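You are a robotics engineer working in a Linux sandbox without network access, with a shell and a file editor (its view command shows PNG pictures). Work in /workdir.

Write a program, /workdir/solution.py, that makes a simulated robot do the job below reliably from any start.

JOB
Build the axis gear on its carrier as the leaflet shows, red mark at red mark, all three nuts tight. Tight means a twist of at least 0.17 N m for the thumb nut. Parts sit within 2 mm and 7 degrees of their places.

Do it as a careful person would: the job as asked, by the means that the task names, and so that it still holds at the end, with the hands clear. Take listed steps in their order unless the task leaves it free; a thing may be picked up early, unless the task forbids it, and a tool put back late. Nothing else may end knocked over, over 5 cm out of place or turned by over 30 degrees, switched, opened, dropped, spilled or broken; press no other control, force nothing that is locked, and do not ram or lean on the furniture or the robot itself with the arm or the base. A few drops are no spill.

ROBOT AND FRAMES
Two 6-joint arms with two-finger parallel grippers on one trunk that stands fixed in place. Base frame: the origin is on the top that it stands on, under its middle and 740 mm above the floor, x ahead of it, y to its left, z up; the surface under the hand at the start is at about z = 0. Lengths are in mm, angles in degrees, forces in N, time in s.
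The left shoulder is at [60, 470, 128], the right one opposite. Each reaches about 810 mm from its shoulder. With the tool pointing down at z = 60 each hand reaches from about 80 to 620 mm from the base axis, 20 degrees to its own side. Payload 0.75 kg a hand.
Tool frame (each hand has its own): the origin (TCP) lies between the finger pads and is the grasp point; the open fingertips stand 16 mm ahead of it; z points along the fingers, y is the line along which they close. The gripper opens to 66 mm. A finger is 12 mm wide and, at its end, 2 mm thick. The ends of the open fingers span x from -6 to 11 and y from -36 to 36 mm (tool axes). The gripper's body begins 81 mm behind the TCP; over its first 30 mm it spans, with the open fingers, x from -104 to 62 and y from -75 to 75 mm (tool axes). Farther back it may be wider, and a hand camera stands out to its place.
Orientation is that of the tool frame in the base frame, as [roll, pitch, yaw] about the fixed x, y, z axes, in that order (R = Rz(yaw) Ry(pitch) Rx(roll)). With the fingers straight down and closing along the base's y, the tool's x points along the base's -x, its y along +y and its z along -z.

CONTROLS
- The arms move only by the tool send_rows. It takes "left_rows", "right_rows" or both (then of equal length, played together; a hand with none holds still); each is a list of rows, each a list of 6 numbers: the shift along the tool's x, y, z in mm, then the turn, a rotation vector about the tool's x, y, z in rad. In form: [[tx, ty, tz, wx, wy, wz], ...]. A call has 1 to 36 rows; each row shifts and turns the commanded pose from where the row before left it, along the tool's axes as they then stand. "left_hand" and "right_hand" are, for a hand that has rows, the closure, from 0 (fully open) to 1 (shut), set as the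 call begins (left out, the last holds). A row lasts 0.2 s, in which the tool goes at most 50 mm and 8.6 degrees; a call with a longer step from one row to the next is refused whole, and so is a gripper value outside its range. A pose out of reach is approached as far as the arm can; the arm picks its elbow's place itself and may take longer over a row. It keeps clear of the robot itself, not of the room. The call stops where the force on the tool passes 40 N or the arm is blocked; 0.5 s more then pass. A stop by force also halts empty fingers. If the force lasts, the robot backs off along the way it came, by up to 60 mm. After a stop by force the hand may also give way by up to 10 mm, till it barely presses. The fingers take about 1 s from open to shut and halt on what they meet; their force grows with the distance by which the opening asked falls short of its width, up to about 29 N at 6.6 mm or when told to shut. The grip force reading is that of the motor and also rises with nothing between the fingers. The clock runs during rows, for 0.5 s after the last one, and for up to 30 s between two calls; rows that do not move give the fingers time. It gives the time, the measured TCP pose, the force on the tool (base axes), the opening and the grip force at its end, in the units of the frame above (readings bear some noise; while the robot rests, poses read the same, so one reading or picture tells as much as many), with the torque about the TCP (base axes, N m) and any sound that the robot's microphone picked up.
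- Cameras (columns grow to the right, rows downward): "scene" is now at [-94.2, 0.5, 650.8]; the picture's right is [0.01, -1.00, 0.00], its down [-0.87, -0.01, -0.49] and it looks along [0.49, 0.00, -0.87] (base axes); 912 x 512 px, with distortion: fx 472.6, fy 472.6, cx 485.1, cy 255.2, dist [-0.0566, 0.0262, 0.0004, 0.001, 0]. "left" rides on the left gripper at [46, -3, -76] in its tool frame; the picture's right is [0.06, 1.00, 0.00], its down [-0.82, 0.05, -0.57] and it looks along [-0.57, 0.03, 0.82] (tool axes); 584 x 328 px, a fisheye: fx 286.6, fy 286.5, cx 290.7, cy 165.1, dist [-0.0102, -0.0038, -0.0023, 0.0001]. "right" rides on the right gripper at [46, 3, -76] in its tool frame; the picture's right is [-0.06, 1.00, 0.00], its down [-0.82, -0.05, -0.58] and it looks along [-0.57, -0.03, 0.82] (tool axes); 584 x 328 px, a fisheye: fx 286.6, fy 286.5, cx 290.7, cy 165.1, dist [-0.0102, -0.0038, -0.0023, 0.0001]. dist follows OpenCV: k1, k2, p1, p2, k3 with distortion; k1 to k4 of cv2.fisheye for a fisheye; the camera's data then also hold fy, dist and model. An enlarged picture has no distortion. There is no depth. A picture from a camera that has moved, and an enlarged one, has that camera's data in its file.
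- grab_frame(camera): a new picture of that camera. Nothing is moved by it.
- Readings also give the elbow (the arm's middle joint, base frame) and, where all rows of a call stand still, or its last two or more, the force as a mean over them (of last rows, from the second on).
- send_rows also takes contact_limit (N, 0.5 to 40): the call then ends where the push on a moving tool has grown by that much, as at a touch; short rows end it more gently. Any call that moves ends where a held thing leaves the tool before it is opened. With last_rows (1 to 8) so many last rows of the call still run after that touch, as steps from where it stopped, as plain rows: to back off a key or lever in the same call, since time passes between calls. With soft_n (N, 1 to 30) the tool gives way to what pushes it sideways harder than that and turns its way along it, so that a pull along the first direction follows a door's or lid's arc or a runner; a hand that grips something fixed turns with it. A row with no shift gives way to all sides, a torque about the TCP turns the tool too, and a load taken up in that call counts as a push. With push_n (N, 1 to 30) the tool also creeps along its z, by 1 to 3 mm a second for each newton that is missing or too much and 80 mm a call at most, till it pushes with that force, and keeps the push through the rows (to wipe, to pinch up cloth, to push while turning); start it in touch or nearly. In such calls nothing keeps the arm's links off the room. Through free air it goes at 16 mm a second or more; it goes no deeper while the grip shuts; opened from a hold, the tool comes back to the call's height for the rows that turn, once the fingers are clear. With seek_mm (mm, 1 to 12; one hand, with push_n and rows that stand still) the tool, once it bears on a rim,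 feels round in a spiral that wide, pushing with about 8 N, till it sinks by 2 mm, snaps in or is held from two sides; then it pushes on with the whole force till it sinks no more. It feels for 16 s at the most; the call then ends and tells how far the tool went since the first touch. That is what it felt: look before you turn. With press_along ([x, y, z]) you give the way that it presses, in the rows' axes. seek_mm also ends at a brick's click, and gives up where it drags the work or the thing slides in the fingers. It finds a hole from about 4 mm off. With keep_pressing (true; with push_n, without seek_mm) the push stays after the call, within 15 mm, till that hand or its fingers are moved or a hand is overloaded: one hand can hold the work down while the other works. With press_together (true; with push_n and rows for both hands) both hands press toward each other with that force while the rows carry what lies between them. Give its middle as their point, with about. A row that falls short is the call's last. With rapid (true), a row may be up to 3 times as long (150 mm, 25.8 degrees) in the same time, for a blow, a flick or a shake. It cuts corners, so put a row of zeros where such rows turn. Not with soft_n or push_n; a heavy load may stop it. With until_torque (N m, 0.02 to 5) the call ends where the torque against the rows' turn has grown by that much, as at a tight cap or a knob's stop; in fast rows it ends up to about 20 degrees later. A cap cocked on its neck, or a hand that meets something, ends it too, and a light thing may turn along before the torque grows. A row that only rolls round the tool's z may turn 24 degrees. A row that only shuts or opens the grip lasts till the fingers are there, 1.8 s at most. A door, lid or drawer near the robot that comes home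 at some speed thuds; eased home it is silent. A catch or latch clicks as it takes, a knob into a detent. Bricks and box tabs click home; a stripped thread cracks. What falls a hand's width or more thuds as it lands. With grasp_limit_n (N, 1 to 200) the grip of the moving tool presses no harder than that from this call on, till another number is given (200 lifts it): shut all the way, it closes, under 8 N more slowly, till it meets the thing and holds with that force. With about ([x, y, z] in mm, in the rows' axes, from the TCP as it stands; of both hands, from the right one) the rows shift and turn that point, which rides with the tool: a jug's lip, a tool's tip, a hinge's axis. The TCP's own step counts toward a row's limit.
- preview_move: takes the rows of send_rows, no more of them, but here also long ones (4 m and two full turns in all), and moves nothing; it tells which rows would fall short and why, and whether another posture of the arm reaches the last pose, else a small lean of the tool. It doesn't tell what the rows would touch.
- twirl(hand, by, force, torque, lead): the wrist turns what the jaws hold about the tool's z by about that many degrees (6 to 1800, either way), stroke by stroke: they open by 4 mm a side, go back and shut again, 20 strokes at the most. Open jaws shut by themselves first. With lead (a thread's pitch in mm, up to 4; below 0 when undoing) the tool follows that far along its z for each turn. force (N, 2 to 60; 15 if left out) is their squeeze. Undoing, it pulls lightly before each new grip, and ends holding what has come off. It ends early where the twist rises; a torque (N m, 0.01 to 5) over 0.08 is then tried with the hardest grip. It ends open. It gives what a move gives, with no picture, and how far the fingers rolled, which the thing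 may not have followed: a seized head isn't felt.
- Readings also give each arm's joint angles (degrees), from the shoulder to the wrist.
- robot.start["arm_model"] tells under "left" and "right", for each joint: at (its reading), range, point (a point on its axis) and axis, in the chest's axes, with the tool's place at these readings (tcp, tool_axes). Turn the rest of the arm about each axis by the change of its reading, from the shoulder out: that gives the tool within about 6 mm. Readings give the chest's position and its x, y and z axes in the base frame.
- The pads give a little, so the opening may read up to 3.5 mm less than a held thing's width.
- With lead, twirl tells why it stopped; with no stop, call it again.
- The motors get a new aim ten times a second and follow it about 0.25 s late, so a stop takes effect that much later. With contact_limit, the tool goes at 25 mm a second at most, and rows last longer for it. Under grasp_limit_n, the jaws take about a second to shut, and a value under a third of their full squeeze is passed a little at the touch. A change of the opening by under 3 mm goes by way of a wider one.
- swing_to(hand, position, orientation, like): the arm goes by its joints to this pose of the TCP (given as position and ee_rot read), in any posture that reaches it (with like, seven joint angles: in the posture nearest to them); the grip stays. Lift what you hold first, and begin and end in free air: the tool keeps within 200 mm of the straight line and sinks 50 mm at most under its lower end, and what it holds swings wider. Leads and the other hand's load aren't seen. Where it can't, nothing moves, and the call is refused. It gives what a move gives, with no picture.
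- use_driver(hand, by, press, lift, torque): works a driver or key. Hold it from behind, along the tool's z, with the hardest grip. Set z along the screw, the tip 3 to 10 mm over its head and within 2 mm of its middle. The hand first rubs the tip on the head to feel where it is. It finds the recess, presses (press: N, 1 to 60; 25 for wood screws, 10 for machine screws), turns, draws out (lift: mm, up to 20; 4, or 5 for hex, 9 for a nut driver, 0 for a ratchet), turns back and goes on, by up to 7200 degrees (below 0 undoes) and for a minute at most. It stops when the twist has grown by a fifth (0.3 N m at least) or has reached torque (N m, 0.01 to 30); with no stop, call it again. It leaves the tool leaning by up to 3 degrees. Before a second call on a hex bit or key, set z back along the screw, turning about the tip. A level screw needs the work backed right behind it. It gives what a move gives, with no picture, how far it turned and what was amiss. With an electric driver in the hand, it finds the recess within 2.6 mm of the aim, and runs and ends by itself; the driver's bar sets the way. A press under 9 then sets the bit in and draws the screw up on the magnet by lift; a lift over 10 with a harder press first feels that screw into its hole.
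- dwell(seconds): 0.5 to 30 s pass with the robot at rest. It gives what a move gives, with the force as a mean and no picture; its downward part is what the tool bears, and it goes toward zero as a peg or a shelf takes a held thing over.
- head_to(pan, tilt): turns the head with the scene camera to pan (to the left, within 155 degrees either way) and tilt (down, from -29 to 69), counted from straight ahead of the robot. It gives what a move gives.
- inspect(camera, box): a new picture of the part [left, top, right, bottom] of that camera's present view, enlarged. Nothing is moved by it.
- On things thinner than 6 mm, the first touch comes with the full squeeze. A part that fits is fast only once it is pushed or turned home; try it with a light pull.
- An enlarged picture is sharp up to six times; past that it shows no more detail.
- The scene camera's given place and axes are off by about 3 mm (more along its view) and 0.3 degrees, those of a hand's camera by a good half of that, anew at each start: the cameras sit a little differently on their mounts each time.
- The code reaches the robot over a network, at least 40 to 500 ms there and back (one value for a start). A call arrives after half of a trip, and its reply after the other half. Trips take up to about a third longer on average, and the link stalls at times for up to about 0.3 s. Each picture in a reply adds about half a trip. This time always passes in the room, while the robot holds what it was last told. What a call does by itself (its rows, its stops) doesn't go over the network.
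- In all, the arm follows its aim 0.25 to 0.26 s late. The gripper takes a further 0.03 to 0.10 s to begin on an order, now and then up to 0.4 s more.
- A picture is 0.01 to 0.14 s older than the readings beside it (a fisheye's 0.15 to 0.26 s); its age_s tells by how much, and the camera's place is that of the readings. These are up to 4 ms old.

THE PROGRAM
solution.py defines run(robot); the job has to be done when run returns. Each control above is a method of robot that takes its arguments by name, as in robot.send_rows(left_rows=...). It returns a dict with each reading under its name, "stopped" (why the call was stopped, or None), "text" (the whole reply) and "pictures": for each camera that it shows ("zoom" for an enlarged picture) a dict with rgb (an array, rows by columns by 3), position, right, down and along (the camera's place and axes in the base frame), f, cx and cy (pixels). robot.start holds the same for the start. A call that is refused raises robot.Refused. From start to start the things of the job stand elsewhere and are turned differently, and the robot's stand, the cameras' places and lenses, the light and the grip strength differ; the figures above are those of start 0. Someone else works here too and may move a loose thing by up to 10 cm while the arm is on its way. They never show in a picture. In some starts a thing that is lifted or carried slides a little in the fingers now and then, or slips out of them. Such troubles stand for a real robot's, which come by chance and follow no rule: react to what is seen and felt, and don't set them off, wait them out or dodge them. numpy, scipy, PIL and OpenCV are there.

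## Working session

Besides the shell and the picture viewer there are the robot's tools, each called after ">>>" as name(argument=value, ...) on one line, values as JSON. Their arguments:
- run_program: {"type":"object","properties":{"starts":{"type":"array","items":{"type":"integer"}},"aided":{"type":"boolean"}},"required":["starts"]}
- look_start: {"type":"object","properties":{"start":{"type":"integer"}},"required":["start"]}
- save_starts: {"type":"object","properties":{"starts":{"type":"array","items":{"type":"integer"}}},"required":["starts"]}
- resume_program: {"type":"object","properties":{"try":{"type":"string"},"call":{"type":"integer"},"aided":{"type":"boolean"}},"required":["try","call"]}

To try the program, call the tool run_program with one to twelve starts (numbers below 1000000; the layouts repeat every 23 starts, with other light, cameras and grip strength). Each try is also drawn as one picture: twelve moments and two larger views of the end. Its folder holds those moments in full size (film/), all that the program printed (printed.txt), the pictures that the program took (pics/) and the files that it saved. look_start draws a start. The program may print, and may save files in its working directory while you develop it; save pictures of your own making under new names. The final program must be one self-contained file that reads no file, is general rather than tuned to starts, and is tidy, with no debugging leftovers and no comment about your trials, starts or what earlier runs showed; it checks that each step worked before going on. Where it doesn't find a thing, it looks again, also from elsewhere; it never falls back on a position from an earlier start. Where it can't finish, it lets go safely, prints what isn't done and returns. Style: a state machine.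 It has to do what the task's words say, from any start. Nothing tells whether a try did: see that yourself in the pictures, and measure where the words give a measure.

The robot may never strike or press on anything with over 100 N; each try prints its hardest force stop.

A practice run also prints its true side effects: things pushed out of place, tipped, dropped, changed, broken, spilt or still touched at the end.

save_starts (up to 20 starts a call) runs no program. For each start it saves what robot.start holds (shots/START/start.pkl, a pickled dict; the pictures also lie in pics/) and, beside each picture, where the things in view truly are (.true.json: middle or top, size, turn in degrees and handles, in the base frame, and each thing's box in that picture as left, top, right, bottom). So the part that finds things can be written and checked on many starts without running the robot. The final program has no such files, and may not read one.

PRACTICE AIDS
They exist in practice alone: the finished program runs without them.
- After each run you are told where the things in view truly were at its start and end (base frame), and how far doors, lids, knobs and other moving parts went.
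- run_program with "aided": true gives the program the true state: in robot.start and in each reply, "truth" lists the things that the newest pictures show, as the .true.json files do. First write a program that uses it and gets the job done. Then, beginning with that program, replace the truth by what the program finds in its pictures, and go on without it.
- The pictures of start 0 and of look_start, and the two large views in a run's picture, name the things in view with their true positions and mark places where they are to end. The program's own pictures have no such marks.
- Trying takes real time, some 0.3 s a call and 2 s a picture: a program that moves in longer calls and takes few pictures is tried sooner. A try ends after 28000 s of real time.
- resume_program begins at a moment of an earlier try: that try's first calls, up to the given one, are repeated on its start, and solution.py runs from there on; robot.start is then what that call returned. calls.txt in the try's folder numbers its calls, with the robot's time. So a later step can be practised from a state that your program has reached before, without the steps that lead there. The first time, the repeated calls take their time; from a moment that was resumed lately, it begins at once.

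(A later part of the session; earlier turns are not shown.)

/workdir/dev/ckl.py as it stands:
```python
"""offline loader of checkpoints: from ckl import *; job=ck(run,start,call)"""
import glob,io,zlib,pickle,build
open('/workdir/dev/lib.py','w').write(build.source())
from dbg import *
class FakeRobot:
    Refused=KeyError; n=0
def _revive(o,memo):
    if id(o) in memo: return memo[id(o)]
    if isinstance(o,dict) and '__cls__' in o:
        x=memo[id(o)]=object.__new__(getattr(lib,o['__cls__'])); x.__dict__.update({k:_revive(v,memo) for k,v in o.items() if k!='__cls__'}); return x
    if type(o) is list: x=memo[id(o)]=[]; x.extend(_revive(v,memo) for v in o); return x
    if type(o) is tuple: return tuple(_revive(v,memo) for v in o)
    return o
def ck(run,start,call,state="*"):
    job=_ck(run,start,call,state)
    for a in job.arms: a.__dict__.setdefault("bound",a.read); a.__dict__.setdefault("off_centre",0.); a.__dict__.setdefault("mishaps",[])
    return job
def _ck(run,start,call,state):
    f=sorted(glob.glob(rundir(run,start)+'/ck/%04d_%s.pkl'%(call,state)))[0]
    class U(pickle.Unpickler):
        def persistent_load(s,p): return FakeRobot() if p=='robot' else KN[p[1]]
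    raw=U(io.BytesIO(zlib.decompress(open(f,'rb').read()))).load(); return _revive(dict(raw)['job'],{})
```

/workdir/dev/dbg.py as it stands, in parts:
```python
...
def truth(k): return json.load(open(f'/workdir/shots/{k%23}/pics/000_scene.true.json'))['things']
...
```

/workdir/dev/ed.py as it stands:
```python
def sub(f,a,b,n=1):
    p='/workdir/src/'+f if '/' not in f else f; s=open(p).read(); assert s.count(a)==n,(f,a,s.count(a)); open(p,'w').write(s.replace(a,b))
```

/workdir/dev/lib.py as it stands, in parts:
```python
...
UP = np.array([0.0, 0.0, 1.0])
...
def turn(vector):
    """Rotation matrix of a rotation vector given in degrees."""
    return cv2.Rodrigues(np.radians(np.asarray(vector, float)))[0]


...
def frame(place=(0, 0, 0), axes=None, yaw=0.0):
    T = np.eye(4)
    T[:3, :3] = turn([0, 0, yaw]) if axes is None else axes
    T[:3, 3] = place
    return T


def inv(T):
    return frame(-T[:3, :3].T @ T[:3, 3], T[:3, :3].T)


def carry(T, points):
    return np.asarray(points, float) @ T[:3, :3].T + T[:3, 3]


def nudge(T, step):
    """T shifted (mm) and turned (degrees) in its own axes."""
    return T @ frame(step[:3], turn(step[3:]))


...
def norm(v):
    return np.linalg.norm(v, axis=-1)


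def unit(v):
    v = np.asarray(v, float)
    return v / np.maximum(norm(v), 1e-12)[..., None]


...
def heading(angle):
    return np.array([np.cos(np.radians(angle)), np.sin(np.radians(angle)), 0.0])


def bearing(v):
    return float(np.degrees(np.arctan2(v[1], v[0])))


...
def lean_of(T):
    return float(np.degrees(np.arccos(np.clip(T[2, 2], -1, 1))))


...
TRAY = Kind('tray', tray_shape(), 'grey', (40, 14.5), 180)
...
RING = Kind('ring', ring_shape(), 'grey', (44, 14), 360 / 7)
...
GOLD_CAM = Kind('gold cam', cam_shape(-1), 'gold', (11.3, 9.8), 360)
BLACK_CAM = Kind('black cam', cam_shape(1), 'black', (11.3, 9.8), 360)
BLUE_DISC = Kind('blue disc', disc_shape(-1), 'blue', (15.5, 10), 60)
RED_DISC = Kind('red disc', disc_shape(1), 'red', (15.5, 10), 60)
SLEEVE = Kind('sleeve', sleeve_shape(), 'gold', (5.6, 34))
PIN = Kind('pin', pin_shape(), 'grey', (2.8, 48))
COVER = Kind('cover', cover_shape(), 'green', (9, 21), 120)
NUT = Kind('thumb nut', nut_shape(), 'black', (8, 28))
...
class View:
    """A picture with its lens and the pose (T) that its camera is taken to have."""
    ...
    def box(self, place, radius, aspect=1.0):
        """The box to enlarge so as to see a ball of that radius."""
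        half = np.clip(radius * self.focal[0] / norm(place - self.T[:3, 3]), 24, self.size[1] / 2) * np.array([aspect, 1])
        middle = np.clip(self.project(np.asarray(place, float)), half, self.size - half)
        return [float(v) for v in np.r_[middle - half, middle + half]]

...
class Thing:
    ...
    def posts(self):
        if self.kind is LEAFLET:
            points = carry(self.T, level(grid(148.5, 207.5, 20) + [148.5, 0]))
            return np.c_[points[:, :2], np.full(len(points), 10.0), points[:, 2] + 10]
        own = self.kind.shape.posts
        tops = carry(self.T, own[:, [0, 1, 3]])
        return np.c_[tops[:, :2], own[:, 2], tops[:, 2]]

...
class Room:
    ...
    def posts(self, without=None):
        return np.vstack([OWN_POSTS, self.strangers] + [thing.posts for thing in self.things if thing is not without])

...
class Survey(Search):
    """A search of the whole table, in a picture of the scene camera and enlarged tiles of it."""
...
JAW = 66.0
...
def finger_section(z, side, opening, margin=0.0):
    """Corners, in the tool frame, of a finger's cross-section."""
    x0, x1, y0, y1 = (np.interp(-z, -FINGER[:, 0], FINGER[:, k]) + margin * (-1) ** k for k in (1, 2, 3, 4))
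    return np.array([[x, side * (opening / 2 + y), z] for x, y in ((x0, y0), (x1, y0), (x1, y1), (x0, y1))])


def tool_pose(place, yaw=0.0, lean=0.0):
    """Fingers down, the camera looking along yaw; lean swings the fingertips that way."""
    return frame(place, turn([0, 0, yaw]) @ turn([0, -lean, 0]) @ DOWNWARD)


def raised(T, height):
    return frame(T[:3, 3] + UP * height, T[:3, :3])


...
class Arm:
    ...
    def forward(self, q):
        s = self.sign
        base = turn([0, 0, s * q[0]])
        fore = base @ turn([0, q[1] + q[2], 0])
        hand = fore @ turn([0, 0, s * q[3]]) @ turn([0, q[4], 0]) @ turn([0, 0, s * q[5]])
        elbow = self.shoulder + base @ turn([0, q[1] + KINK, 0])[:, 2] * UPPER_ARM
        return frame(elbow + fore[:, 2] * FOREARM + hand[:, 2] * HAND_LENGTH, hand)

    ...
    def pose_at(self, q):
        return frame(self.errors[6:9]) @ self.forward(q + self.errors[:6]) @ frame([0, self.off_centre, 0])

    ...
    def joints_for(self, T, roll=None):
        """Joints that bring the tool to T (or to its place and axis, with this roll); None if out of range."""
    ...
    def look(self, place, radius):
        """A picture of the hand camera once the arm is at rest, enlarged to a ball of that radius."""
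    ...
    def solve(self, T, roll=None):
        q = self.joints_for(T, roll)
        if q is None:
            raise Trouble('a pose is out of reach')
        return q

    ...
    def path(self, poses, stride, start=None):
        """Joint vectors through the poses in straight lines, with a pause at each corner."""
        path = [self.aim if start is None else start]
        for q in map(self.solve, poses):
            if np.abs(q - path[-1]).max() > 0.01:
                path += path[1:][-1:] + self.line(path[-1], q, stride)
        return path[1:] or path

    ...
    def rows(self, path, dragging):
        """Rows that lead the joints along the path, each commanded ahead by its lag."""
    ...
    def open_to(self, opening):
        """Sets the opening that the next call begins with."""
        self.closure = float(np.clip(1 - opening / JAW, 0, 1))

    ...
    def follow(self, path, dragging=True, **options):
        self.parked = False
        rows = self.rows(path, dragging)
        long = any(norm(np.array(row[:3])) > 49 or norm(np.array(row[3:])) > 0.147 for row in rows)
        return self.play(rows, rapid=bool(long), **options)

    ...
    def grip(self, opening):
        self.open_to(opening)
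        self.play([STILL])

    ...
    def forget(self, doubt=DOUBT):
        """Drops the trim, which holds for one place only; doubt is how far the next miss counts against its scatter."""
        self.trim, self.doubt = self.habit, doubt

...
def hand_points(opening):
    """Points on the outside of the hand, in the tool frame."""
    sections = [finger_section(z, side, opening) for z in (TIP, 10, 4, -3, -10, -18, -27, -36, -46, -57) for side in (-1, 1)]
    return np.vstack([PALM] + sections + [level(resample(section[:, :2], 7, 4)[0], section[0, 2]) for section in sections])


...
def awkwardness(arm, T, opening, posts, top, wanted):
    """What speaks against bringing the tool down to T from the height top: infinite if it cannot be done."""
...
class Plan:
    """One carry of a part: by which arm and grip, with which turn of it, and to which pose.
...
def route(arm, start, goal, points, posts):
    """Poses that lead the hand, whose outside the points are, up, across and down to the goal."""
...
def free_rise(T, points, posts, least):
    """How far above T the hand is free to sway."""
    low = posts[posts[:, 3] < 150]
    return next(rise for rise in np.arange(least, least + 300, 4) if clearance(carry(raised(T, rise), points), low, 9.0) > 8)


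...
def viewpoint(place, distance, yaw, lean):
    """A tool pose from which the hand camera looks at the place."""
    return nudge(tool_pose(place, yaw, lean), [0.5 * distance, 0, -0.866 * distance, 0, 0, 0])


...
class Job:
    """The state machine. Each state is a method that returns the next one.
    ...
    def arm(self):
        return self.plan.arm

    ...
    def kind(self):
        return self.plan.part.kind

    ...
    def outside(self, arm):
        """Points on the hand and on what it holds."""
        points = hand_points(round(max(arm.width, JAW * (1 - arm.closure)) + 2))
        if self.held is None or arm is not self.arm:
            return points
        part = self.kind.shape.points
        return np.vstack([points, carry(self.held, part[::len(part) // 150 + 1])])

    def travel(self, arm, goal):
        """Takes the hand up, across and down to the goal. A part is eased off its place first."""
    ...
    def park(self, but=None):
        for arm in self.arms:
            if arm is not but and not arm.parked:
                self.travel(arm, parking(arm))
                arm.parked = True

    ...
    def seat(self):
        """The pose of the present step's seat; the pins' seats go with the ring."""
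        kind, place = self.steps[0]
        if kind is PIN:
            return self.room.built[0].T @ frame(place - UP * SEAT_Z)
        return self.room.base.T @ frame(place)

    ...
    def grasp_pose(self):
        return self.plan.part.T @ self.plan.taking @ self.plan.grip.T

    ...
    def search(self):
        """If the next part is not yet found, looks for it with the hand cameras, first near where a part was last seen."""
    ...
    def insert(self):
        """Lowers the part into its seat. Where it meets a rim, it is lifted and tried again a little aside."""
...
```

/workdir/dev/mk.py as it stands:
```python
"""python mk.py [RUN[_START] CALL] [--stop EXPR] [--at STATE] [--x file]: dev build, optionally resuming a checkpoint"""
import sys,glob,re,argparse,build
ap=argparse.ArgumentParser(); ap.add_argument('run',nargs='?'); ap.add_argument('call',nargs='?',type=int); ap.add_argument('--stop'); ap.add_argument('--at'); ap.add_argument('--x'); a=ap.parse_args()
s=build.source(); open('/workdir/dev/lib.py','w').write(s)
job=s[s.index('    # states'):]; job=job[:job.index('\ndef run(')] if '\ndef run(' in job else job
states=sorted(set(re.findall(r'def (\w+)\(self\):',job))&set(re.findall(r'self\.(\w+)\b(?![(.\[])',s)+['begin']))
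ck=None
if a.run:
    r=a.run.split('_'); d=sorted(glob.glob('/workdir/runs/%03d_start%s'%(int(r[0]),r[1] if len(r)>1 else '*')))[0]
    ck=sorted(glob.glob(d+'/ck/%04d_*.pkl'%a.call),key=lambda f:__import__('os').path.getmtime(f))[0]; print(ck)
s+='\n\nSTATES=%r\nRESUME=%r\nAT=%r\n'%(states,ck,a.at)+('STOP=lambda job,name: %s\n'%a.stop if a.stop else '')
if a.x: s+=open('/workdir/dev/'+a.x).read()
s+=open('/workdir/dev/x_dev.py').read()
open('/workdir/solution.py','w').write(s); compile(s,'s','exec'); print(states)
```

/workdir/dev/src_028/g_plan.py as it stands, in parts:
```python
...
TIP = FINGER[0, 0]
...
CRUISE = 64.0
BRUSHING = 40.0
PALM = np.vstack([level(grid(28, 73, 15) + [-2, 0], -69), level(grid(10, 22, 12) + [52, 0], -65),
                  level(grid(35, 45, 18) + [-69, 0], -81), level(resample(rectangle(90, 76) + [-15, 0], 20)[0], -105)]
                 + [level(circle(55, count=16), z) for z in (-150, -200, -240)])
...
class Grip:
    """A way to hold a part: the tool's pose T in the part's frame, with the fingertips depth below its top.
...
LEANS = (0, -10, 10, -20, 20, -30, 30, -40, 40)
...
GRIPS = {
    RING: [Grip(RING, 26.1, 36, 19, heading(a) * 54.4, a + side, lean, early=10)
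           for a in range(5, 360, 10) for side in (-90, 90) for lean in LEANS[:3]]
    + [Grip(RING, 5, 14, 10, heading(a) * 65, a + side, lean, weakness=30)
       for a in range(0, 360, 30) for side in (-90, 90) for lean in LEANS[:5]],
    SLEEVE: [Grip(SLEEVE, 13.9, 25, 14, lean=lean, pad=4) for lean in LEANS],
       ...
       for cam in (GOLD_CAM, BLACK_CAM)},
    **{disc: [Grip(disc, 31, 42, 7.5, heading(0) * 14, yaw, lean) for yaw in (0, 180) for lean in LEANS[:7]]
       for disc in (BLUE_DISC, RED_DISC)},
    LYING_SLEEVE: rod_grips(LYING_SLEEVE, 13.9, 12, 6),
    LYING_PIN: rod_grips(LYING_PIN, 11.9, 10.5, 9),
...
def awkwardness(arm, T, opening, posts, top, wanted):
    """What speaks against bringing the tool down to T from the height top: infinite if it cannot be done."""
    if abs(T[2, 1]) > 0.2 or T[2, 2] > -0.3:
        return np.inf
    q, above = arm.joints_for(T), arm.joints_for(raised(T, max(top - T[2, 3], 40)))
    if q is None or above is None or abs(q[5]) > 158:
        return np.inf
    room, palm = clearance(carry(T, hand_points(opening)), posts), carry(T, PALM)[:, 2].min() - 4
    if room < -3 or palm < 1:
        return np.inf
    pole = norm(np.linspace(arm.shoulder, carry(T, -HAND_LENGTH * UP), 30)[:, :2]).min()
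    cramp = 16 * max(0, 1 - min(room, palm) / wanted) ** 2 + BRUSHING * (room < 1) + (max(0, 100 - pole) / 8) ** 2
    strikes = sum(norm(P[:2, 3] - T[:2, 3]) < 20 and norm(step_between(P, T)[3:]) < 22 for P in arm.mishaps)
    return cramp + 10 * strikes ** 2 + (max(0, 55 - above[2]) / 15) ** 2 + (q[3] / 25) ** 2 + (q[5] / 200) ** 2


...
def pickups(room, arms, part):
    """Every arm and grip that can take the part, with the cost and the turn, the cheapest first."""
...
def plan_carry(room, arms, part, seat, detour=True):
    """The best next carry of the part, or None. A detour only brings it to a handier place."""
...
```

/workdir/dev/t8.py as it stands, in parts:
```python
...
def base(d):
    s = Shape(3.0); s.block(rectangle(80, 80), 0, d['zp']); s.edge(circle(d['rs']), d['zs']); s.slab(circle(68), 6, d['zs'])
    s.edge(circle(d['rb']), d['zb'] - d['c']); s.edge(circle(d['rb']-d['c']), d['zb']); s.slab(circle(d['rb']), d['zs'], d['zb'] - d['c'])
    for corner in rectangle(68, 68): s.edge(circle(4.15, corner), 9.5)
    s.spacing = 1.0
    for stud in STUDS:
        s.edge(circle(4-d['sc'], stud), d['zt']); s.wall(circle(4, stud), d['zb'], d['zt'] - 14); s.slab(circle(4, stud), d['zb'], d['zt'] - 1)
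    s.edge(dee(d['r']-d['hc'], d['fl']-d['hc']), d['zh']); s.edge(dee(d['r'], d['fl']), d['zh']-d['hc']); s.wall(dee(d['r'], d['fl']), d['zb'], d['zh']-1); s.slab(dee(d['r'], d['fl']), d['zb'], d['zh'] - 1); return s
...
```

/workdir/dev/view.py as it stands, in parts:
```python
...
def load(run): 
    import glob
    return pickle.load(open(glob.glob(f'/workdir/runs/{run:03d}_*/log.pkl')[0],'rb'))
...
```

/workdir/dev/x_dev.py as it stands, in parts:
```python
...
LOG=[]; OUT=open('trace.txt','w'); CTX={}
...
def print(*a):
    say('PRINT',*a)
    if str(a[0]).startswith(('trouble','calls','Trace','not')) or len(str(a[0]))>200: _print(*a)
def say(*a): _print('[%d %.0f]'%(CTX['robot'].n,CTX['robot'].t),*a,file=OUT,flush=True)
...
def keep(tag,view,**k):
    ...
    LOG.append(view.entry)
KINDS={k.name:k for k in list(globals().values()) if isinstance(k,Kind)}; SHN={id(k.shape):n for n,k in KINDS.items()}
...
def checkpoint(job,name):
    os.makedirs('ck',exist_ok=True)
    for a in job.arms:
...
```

View /tmp/a.png

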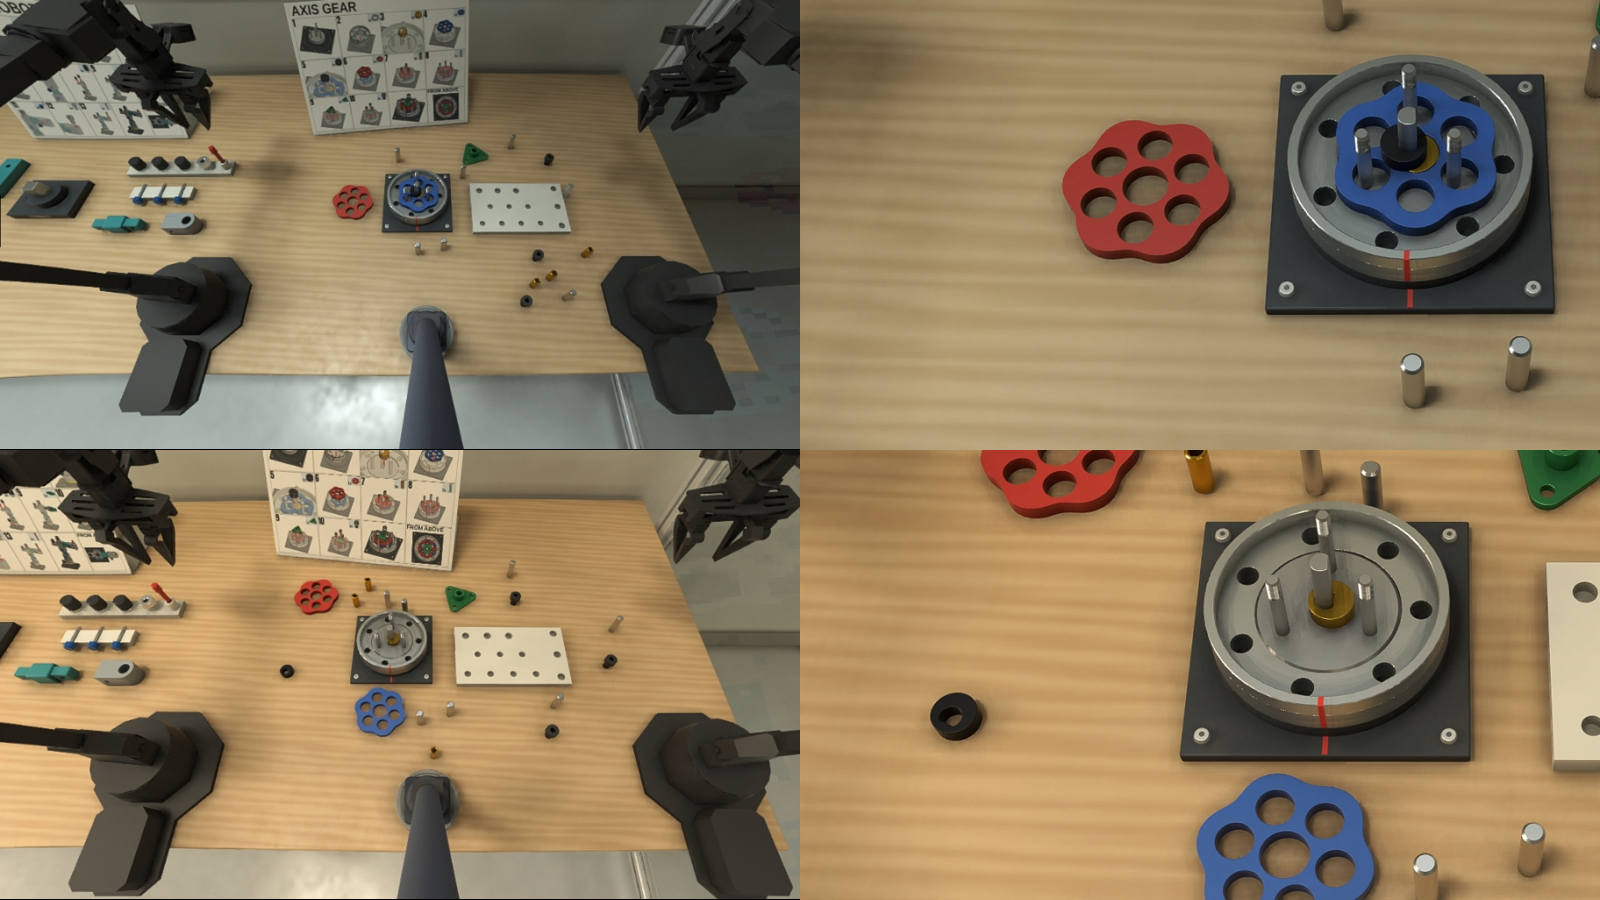

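```bash
cd /workdir/dev; cat > t68.py <<'E'
from ckl import *
import re,sys,os
for d in sorted(sum([glob.glob('/workdir/runs/%03d_start*'%int(a)) for a in sys.argv[1:]],[])):
    if not os.path.exists(d+'/trace.txt'): continue
    run,st=int(d.split('/')[-1][:3]),int(d.split('start')[-1]); L=open(d+'/trace.txt').read().splitlines()
    for i,l in enumerate(L):
        if 'PRINT trouble' in l and ('left the tool' in l or 'not seen in the hand' in l):
            call=int(l[1:].split()[0])
            try:
                job=_j=ck(run,st,call,'recover'); p=job.plan; before=[t for t in job.room.loose if t is not p.part]
                nx=[x for x in L[i:] if '== calibrate' in x]; j2=ck(run,st,int(nx[0][1:].split()[0]),'calibrate')
            except Exception as e: print(run,st,'?',str(e)[:40]); continue
            new=[t for t in j2.room.loose if not any(t.kind is o.kind and norm(t.place-o.place)<6 for o in before)]
            row=re.search(r'row (\d+)',l); u=unit((p.goal[:3,3]-p.part.place)*[1,1,0])
            print(run,st,p.part.kind.name,'relay' if p.rest else '','row',row and row[1],'whole %.0f'%norm((p.goal[:3,3]-p.part.place)[:2]),'->',' | '.join('%s along %.0f aside %.0f base %.0f'%(t.kind.name,(t.place-p.part.place)@u,np.cross(u,t.place-p.part.place)[2],norm((t.place-job.room.base.place)[:2])) for t in new))
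E
python t68.py 17 18 19 20 21 23 24 25 26 27 28; ls ../runs | cut -c1-3 | uniq -c | tr '\n' ' '
```

```text
17 1 blue disc  row 9 whole 398 -> blue disc along 0 aside 5 base 394
17 1 ? list index out of range
17 6 pin  row None whole 0 -> lying pin along -125 aside 141 base 206
19 108 gold cam  row 9 whole 224 -> gold cam along -3 aside 0 base 224
19 108 blue disc  row 11 whole 404 -> blue disc along 2 aside 20 base 399
19 109 blue disc  row 9 whole 423 -> blue disc along 13 aside 29 base 408
20 122 ring  row 9 whole 201 -> ring along -5 aside -11 base 205
20 122 gold cam  row 12 whole 416 -> gold cam along 34 aside -25 base 381
20 122 pin  row 11 whole 160 -> 
21 122 ring  row 9 whole 201 -> ring along -2 aside -10 base 203
21 122 sleeve  row None whole 200 -> 
21 122 pin  row 8 whole 335 -> pin along -1 aside -1 base 382
21 125 ring  row None whole 216 -> ring along 72 aside -5 base 145
21 125 ring relay row 14 whole 53 -> ring along 47 aside 54 base 145
21 125 ring  row 10 whole 146 -> ring along -17 aside 6 base 163
21 125 ring  row 9 whole 163 -> lying pin along 260 aside -19 base 99
21 125 pin  row 9 whole 140 -> lying pin along -20 aside -15 base 204
21 125 pin  row 10 whole 192 -> pin along 4 aside -0 base 221
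21 125 pin  row 11 whole 173 -> pin along -2 aside 3 base 227
21 130 thumb nut  row None whole 221 -> thumb nut along 20 aside 90 base 192 | lying thumb nut along -94 aside 30 base 289
21 135 ring  row 21 whole 191 -> 
21 136 blue disc  row 8 whole 437 -> blue disc along 17 aside 5 base 417
23 115 ring  row 11 whole 192 -> ring along 21 aside 0 base 172
23 120 ring  row 10 whole 233 -> ring along -1 aside 3 base 235
23 120 ring  row 9 whole 293 -> ring along 0 aside 1 base 292
23 120 ring  row 15 whole 292 -> 
23 125 ring  row 12 whole 216 -> 
23 135 ring  row 19 whole 192 -> 
25 158 gold cam  row 10 whole 212 -> gold cam along -3 aside 2 base 214
25 158 red disc  row 12 whole 360 -> red disc along -10 aside -28 base 374
25 159 blue disc  row 8 whole 437 -> blue disc along 22 aside 4 base 412
25 159 pin  row 11 whole 108 -> lying pin along 27 aside 10 base 117
27 166 ring  row 17 whole 233 -> gold cam along 122 aside -81 base 138 | ring along 54 aside -22 base 181
27 172 ring  row 10 whole 158 -> ring along -1 aside -0 base 159
27 174 gold cam relay row 12 whole 204 -> gold cam along -5 aside 6 base 104
28 176 red disc  row 15 whole 242 -> red disc along 101 aside -52 base 153
28 176 sleeve  row 10 whole 336 -> lying sleeve along -10 aside 17 base 327
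28 178 blue disc  row 9 whole 423 -> blue disc along 25 aside 29 base 396
28 180 blue disc  row 12 whole 158 -> blue disc along 17 aside -13 base 141
28 180 pin  row 9 whole 368 -> lying pin along -24 aside -0 base 356
      1 003       1 004       1 005       1 006       1 007       1 008      12 009       1 010       1 011       2 012       4 013       4 014       4 015       4 016       4 017       4 018      12 019       8 020       8 021       1 022       4 023       8 024       8 025       8 026       8 027       8 028 
```

```bash
cd /workdir/dev; cat > /tmp/t.py <<'E'
import sys; sys.path.insert(0,'/workdir/dev')
from ckl import *
for call in (150,207):
    job=ck(28,178,call,'approach'); arm=job.arm; grip=job.plan.grip; room=job.room
    arm.open_to(grip.opening)
    rise = free_rise(job.grasp_pose(), hand_points(grip.opening), room.posts(), grip.depth + 16)
    goal=raised(job.grasp_pose(),rise); start=arm.pose_at(arm.aim)
    poses=route(arm,start,goal,job.outside(arm),room.posts())
    print(arm.errors,arm.habit); arm.forget()
    cmd=arm.command; rows=arm.rows(arm.path(poses,70.),True); C=arm.shoulder-UP*64
    for k,r in enumerate(rows):
        cmd=nudge(cmd,np.r_[r[:3],np.degrees(r[3:])]); print(call,k+1,cmd[:3,3],'r %.0f'%norm(cmd[:2,3]-C[:2]),'d',[round(float(norm(carry(cmd,UP*z)-C))) for z in (15,0,-20,-40)],'lean %.0f'%(180-lean_of(cmd)))
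import re
out=pickle.load(open(glob.glob('/workdir/runs/022*/out.pkl')[0],'rb'))
for side,az,z,yaw,lean,rs,text in out:
    if side=='right' and az==45:
        m=re.search(r'\(row (\d+): ([^;]*); short by ([\d.]+)',text); r=rs[int(m[1])-1]+float(m[3])
        T=tool_pose([r,0,z],yaw,lean); print(z,yaw,lean,r,[round(float(norm(carry(T,UP*k)-UP*64))) for k in (15,0,-20,-40)],'cam',carry(T,[46,0,-76]),m[2][:30])
E
python /tmp/t.py
```

```text
[ 0.31 -0.01 -0.2  -0.88 -0.8   2.16  2.54 -0.88 -1.05  1.38 -2.39 -0.96  0.07 -0.01 -0.04] [ 0.03 -0.09  0.08 -0.07  0.11  0.18]
150 1 [330.37 442.01 200.69] r 272 d [297, 304, 314, 326] lean 2
150 2 [287.9  440.03 166.58] r 230 d [244, 252, 263, 275] lean 7
150 3 [245.39 438.05 132.58] r 188 d [193, 200, 212, 224] lean 12
150 4 [202.55 435.06  98.68] r 147 d [144, 151, 162, 175] lean 18
150 5 [181.28 434.23  81.8 ] r 126 d [121, 128, 138, 151] lean 20
150 6 [181.28 434.23  81.8 ] r 126 d [121, 128, 138, 151] lean 20
150 7 [181.06 435.54  42.38] r 126 d [126, 128, 133, 141] lean 21
[ 0.31 -0.01 -0.2  -0.88 -0.8   2.16  2.54 -0.88 -1.05  1.38 -2.39 -0.96  0.07 -0.01 -0.04] [ 0.03 -0.09  0.08 -0.07  0.11  0.18]
207 1 [325.98 443.63 203.76] r 267 d [294, 302, 312, 324] lean 4
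207 2 [277.54 444.68 175.82] r 219 d [237, 246, 259, 272] lean 11
207 3 [229.13 445.69 148.02] r 171 d [180, 190, 205, 220] lean 19
207 4 [180.45 445.68 120.28] r 123 d [124, 135, 151, 168] lean 27
207 5 [157.42 445.92 105.81] r 100 d [97, 109, 125, 142] lean 30
207 6 [157.42 445.92 105.81] r 100 d [97, 109, 125, 142] lean 30
207 7 [157.07 445.93  73.15] r 100 d [93, 100, 113, 128] lean 31
207 8 [157.62 447.92  41.8 ] r 100 d [99, 103, 110, 121] lean 31
18 0 0 138.0 [151, 145, 140, 138] cam [92.  0. 94.] the arm would meet the robot's
18 90 0 178.0 [188, 184, 180, 178] cam [178. -46.  94.] the arm would meet the robot's
18 180 0 162.0 [173, 168, 164, 162] cam [208.  -0.  94.] the arm would meet the robot's
18 -90 0 177.0 [187, 183, 179, 177] cam [177.  46.  94.] the arm would meet the robot's
18 0 -30 118.0 [125, 127, 131, 138] cam [116.16   0.   106.82] the arm would meet the robot's
18 180 30 126.0 [132, 134, 139, 146] cam [203.84  -0.    60.82] the arm would meet the robot's
18 0 20 205.0 [219, 210, 200, 192] cam [135.78   0.    73.68] the arm would meet the robot's
18 180 -20 257.0 [269, 261, 252, 243] cam [274.23  -0.   105.15] the arm would meet the robot's
30 0 0 138.0 [146, 142, 139, 138] cam [ 92.   0. 106.] the arm would meet the robot's
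30 90 0 176.0 [183, 179, 177, 176] cam [176. -46. 106.] the arm would meet the robot's
30 180 0 144.0 [152, 148, 145, 144] cam [190.  -0. 106.] the arm would meet the robot's
30 -90 0 176.0 [183, 179, 177, 176] cam [176.  46. 106.] the arm would meet the robot's
30 0 -30 123.0 [125, 128, 134, 143] cam [121.16   0.   118.82] the arm would meet the robot's
30 180 30 130.0 [131, 134, 141, 150] cam [207.84  -0.    72.82] the arm would meet the robot's
30 0 20 199.0 [210, 202, 193, 185] cam [129.78   0.    85.68] the arm would meet the robot's
30 180 -20 244.0 [254, 246, 238, 230] cam [261.23  -0.   117.15] the arm would meet the robot's
50 0 0 129.0 [132, 130, 129, 132] cam [ 83.   0. 126.] the arm would meet the robot's
50 0 -30 129.0 [124, 130, 139, 150] cam [127.16   0.   138.82] the arm would meet the robot's
50 0 20 149.0 [157, 150, 142, 137] cam [ 79.78   0.   105.68] the arm would meet the robot's
80 0 0 124.0 [124, 125, 129, 136] cam [ 78.   0. 156.] the arm would meet the robot's
80 0 -30 129.0 [122, 130, 143, 157] cam [127.16   0.   168.82] the arm would meet the robot's
80 0 20 127.0 [132, 128, 125, 125] cam [ 57.78   0.   135.68] the arm would meet the robot's
```

```bash
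cd /workdir/dev; python - <<'E'
from ed import sub
sub('g_plan.py',"""    **{disc: [Grip(disc, 31, 42, 7.5, heading(0) * 14, yaw, lean) for yaw in (0, 180) for lean in LEANS[:7]]
       for disc in (BLUE_DISC, RED_DISC)},""","""    **{disc: [Grip(disc, 31, 42, 7.5, heading(0) * 14, yaw, lean) for yaw in (0, 180) for lean in LEANS[:7]]
       + [Grip(disc, 9, 18, 7.5, heading(30) * 24.2, 210, lean, weakness=12) for lean in LEANS]
       for disc in (BLUE_DISC, RED_DISC)},""")
sub('g_plan.py',"""    if room < -3 or palm < 1:
        return np.inf
""","""    turret = norm(arm.forward(q)[:2, 3] - arm.shoulder[:2]) - TURRET_GUARD
    if room < -3 or palm < 1 or turret < 0:
        return np.inf
""")
sub('g_plan.py',"""+ BRUSHING * (room < 1) + (max(0, 100 - pole) / 8) ** 2
""","""+ BRUSHING * (room < 1)
    cramp += (max(0, 100 - pole) / 8) ** 2 + (max(0, 12 - turret) / 3) ** 2
""")
sub('g_plan.py',"BRUSHING = 40.0\n","BRUSHING = 40.0\nTURRET_GUARD = 126.0\n")
E
cat > /tmp/t.py <<'E'
import sys,time; sys.path.insert(0,'/workdir/dev')
from ckl import *
job=ck(28,178,150,'choose'); room=job.room
part=[t for t in room.loose if t.kind is BLUE_DISC][0]
for c,arm,g,tk in pickups(room,job.arms,part): T=part.T@tk@g.T; print('%.1f'%c,arm.side,g.width,g.lean,T[:3,3],'r %.0f'%norm(T[:2,3]-arm.shoulder[:2]),'read r %.0f'%norm(arm.forward(arm.solve(T))[:2,3]-arm.shoulder[:2]))
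t=time.time(); p=plan_carry(room,job.arms,part,job.seat()); print(time.time()-t,p.cost,p.grip.width,p.grip.lean,p.rest and p.rest.place)
for g in GRIPS[BLUE_DISC][14:17]: print(g.lean,carry(g.T,finger_section(TIP,1,g.opening))[:,:2].round(1).tolist(),carry(g.T,finger_section(TIP,-1,g.opening))[:,:2].round(1).tolist())
E
python /tmp/t.py
```

```text
16.4 left 31 -30 [188.76 434.64  16.17] r 134 read r 127
1.378521203994751 26.184742490085842 31 -30 [120.   155.29   0.  ]
0 [[21.1, 1.8], [30.0, 6.9], [31.0, 5.2], [22.1, 0.1]] [[12.1, 17.4], [21.0, 22.5], [20.0, 24.2], [11.1, 19.1]]
-10 [[21.8, 2.2], [30.5, 7.2], [31.5, 5.5], [22.8, 0.4]] [[12.8, 17.8], [21.5, 22.8], [20.5, 24.5], [11.8, 19.5]]
10 [[20.6, 1.5], [29.3, 6.5], [30.3, 4.8], [21.6, -0.2]] [[11.6, 17.1], [20.3, 22.1], [19.3, 23.9], [10.6, 18.8]]
```

```bash
cd /workdir/dev; python - <<'E'
from ed import sub
sub('g_plan.py',"heading(30) * 24.2, 210, lean, weakness=12) for lean in LEANS]","heading(30) * 24.2, 30, lean, weakness=12) for lean in LEANS]")
sub('g_plan.py',"TURRET_GUARD = 126.0","TURRET_GUARD = 129.0")
E
python /tmp/t.py | head -8
```

```text
20.3 left 9 -10 [198.06 447.15  17.85] r 140 read r 133
28.8 left 9 -30 [186.29 416.9   16.17] r 137 read r 130
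28.9 left 9 -40 [186.97 415.88  14.7 ] r 138 read r 131
80.8 left 9 -20 [199.83 447.26  17.24] r 142 read r 135
1.538172960281372 30.130486678504575 9 -10 [120.    97.06   0.  ]
0 [[20.8, 22.4], [12.0, 17.3], [11.0, 19.0], [19.8, 24.1]] [[29.8, 6.8], [21.0, 1.7], [22.0, -0.0], [30.8, 5.1]]
-10 [[20.2, 22.0], [11.5, 17.0], [10.5, 18.7], [19.2, 23.8]] [[29.2, 6.4], [20.5, 1.4], [21.5, -0.3], [30.2, 4.7]]
10 [[21.3, 22.7], [12.6, 17.7], [11.6, 19.4], [20.3, 24.4]] [[30.3, 7.1], [21.6, 2.1], [22.6, 0.3], [31.3, 5.4]]
```

```bash
cd /workdir/dev; cat > x_exp8.py <<'E'
import os
START=int(os.getcwd().split('start')[-1]); RNG=np.random.default_rng(START)
# start -> (steps built first, kinds dropped)
TODO={0:(0,[RING,BLUE_DISC,GOLD_CAM,RED_DISC,COVER]),1:(1,[GOLD_CAM,BLUE_DISC,BLACK_CAM,RED_DISC,COVER]),2:(1,[BLUE_DISC,RED_DISC,BLACK_CAM,GOLD_CAM,COVER]),3:(0,[RING,RED_DISC,BLACK_CAM,BLUE_DISC,COVER]),
      4:(5,[SLEEVE,PIN,NUT,SLEEVE,PIN,NUT,PIN,COVER]),5:(5,[PIN,NUT,SLEEVE,PIN,NUT,SLEEVE,PIN,NUT]),6:(8,[PIN,NUT,PIN,NUT,PIN,NUT,PIN,COVER]),7:(8,[PIN,PIN,NUT,PIN,NUT,PIN,COVER,NUT])}
def PATCH0(job):
    first,todo=TODO[START%8]; todo=list(todo); oc=Job.choose; ob=Job.bring; drops=[]; S=dict(on=False,a=RNG.uniform(0,360))
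    def choose(self):
        room=self.room
        if len(room.built)<first and not S['on']: return oc(self)
        S['on']=True; self.troubles=0
        while todo:
            kind=todo.pop(0)
            for part in sorted((t for t in room.loose if t.kind is kind),key=lambda t:norm(t.place-room.base.place)):
                ways=pickups(room,self.arms,part)
                if ways and ways[0][0]<20:
                    c,arm,grip,taking=ways[0]; self.plan=Plan(arm,part,grip,taking,part.T,c); return self.approach
        self.park(); self.robot.dwell(seconds=1.0); rep=self.robot.grab_frame(camera='scene'); whole=View(rep['pictures']['scene']); keep('end',whole,truth=rep.get('truth'),drops=drops)
        for place in Survey.TILES+[room.base.place+UP*20]:
            keep('end',View(self.robot.inspect(camera='scene',box=whole.box(place,0.17*norm(place-whole.T[:3,3]),1.78))['pictures']['zoom']))
        checkpoint(self,'end'); truth=rep.get('truth'); truth=truth['things'] if isinstance(truth,dict) else truth
        for name,P in drops:
            words={'ring':'pin ring','pin':'ring pin','sleeve':'roller sleeve','cover':'carrier cover'}.get(name,name)
            near=[np.array(t['centre']) for t in truth if t['name']==words and norm(np.array(t['centre'][:2])-P[:2])<130 and (t['tilt']>3 or KINDS[name].height<26)]
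            place=min(near,key=lambda c:norm(c[:2]-P[:2])) if near else P*[1,1,0]+UP*15
            arm=min(self.arms,key=lambda arm:norm(place-arm.shoulder)); out=bearing(place-arm.shoulder)
            poses=[viewpoint(place,d,out+swing,lean) for d in (125,150) for lean in (0,20,-20) for swing in (0,60,-60)]
            T=next((T for T in poses if awkwardness(arm,T,JAW,room.posts(),0,30)<8),None)
            if T is not None:
                try:
                    self.park(but=arm); arm.open_to(JAW); self.travel(arm,T); CTX['state']='hand'; CTX['kind']=name; arm.look(place,95); LOG[-1]['place']=place
                except Trouble as e: say('no look',e)
        self.park(); raise SystemExit
    def bring(self):
        if not S['on']: return ob(self)
        arm,room,kind,part=self.arm,self.room,self.kind,self.plan.part
        for n in range(60):
            S['a']+=137; mode=RNG.uniform()
            P=room.base.place+heading(S['a'])*RNG.uniform(45+0.4*kind.radius,88+kind.radius*.9)
            tray=[t for t in room.fixtures if t.kind is TRAY]
            if mode<.12 and tray: P=carry(tray[0].T,np.array([RNG.choice([-1,1])*RNG.uniform(55,70+.6*kind.radius),RNG.uniform(-90,90),0]))
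            elif mode<.27:
                other=RNG.choice([t for t in room.loose if t is not part]); P=other.place*[1,1,0]+heading(S['a'])*RNG.uniform(.4,1)*(kind.radius+other.kind.radius)
            if any(norm(P[:2]-Q[:2])<kind.radius+KINDS[k].radius+15 for k,Q in drops) and n<50: continue
            T0=part.T@self.plan.taking; low=max(64,*(p[3]+14 for p in room.posts(part) if norm(p[:2]-P[:2])<p[2]+kind.radius+8 and p[3]<110),0)
            G=frame(P*[1,1,0]+UP*low,turn(UP*(bearing(P-arm.shoulder)-bearing(part.place-arm.shoulder)))@T0[:3,:3])@inv(self.held)
            d=unit((P-part.place)*[1,1,0])
            if awkwardness(arm,G,40,room.posts(part),0,8)<10 and arm.joints_for(frame(d*20)@G) is not None: break
        else: G=raised(arm.pose_at(arm.aim),64); P=part.place; d=heading(0)
        self.travel(arm,G); arm.open_to(self.plan.grip.opening); self.held=None
        arm.follow(arm.path([frame(d*15)@G],10.0)); say('dropped',kind.name,P,'from base',P-room.base.place)
        drops.append((kind.name,P)); room.loose.remove(part); room.strangers=np.vstack([room.strangers,[*P[:2],kind.radius+15,48]])
        return self.choose
    def recover(self):
        self.held=None; self.plan.arm.grip(self.plan.grip.opening)
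        return self.choose
    orc=Job.recover
    def recover2(self): return recover(self) if S['on'] else orc(self)
    choose.__name__='choose'; bring.__name__='bring'; recover2.__name__='recover'; Job.choose=choose; Job.bring=bring; Job.recover=recover2
E
python mk.py --x x_exp8.py
```

```text
['approach', 'begin', 'bring', 'calibrate', 'check', 'choose', 'finish', 'grasp', 'insert', 'let_go', 'recover', 'release', 'screw', 'search', 'set_down', 'survey', 'tighten']
```

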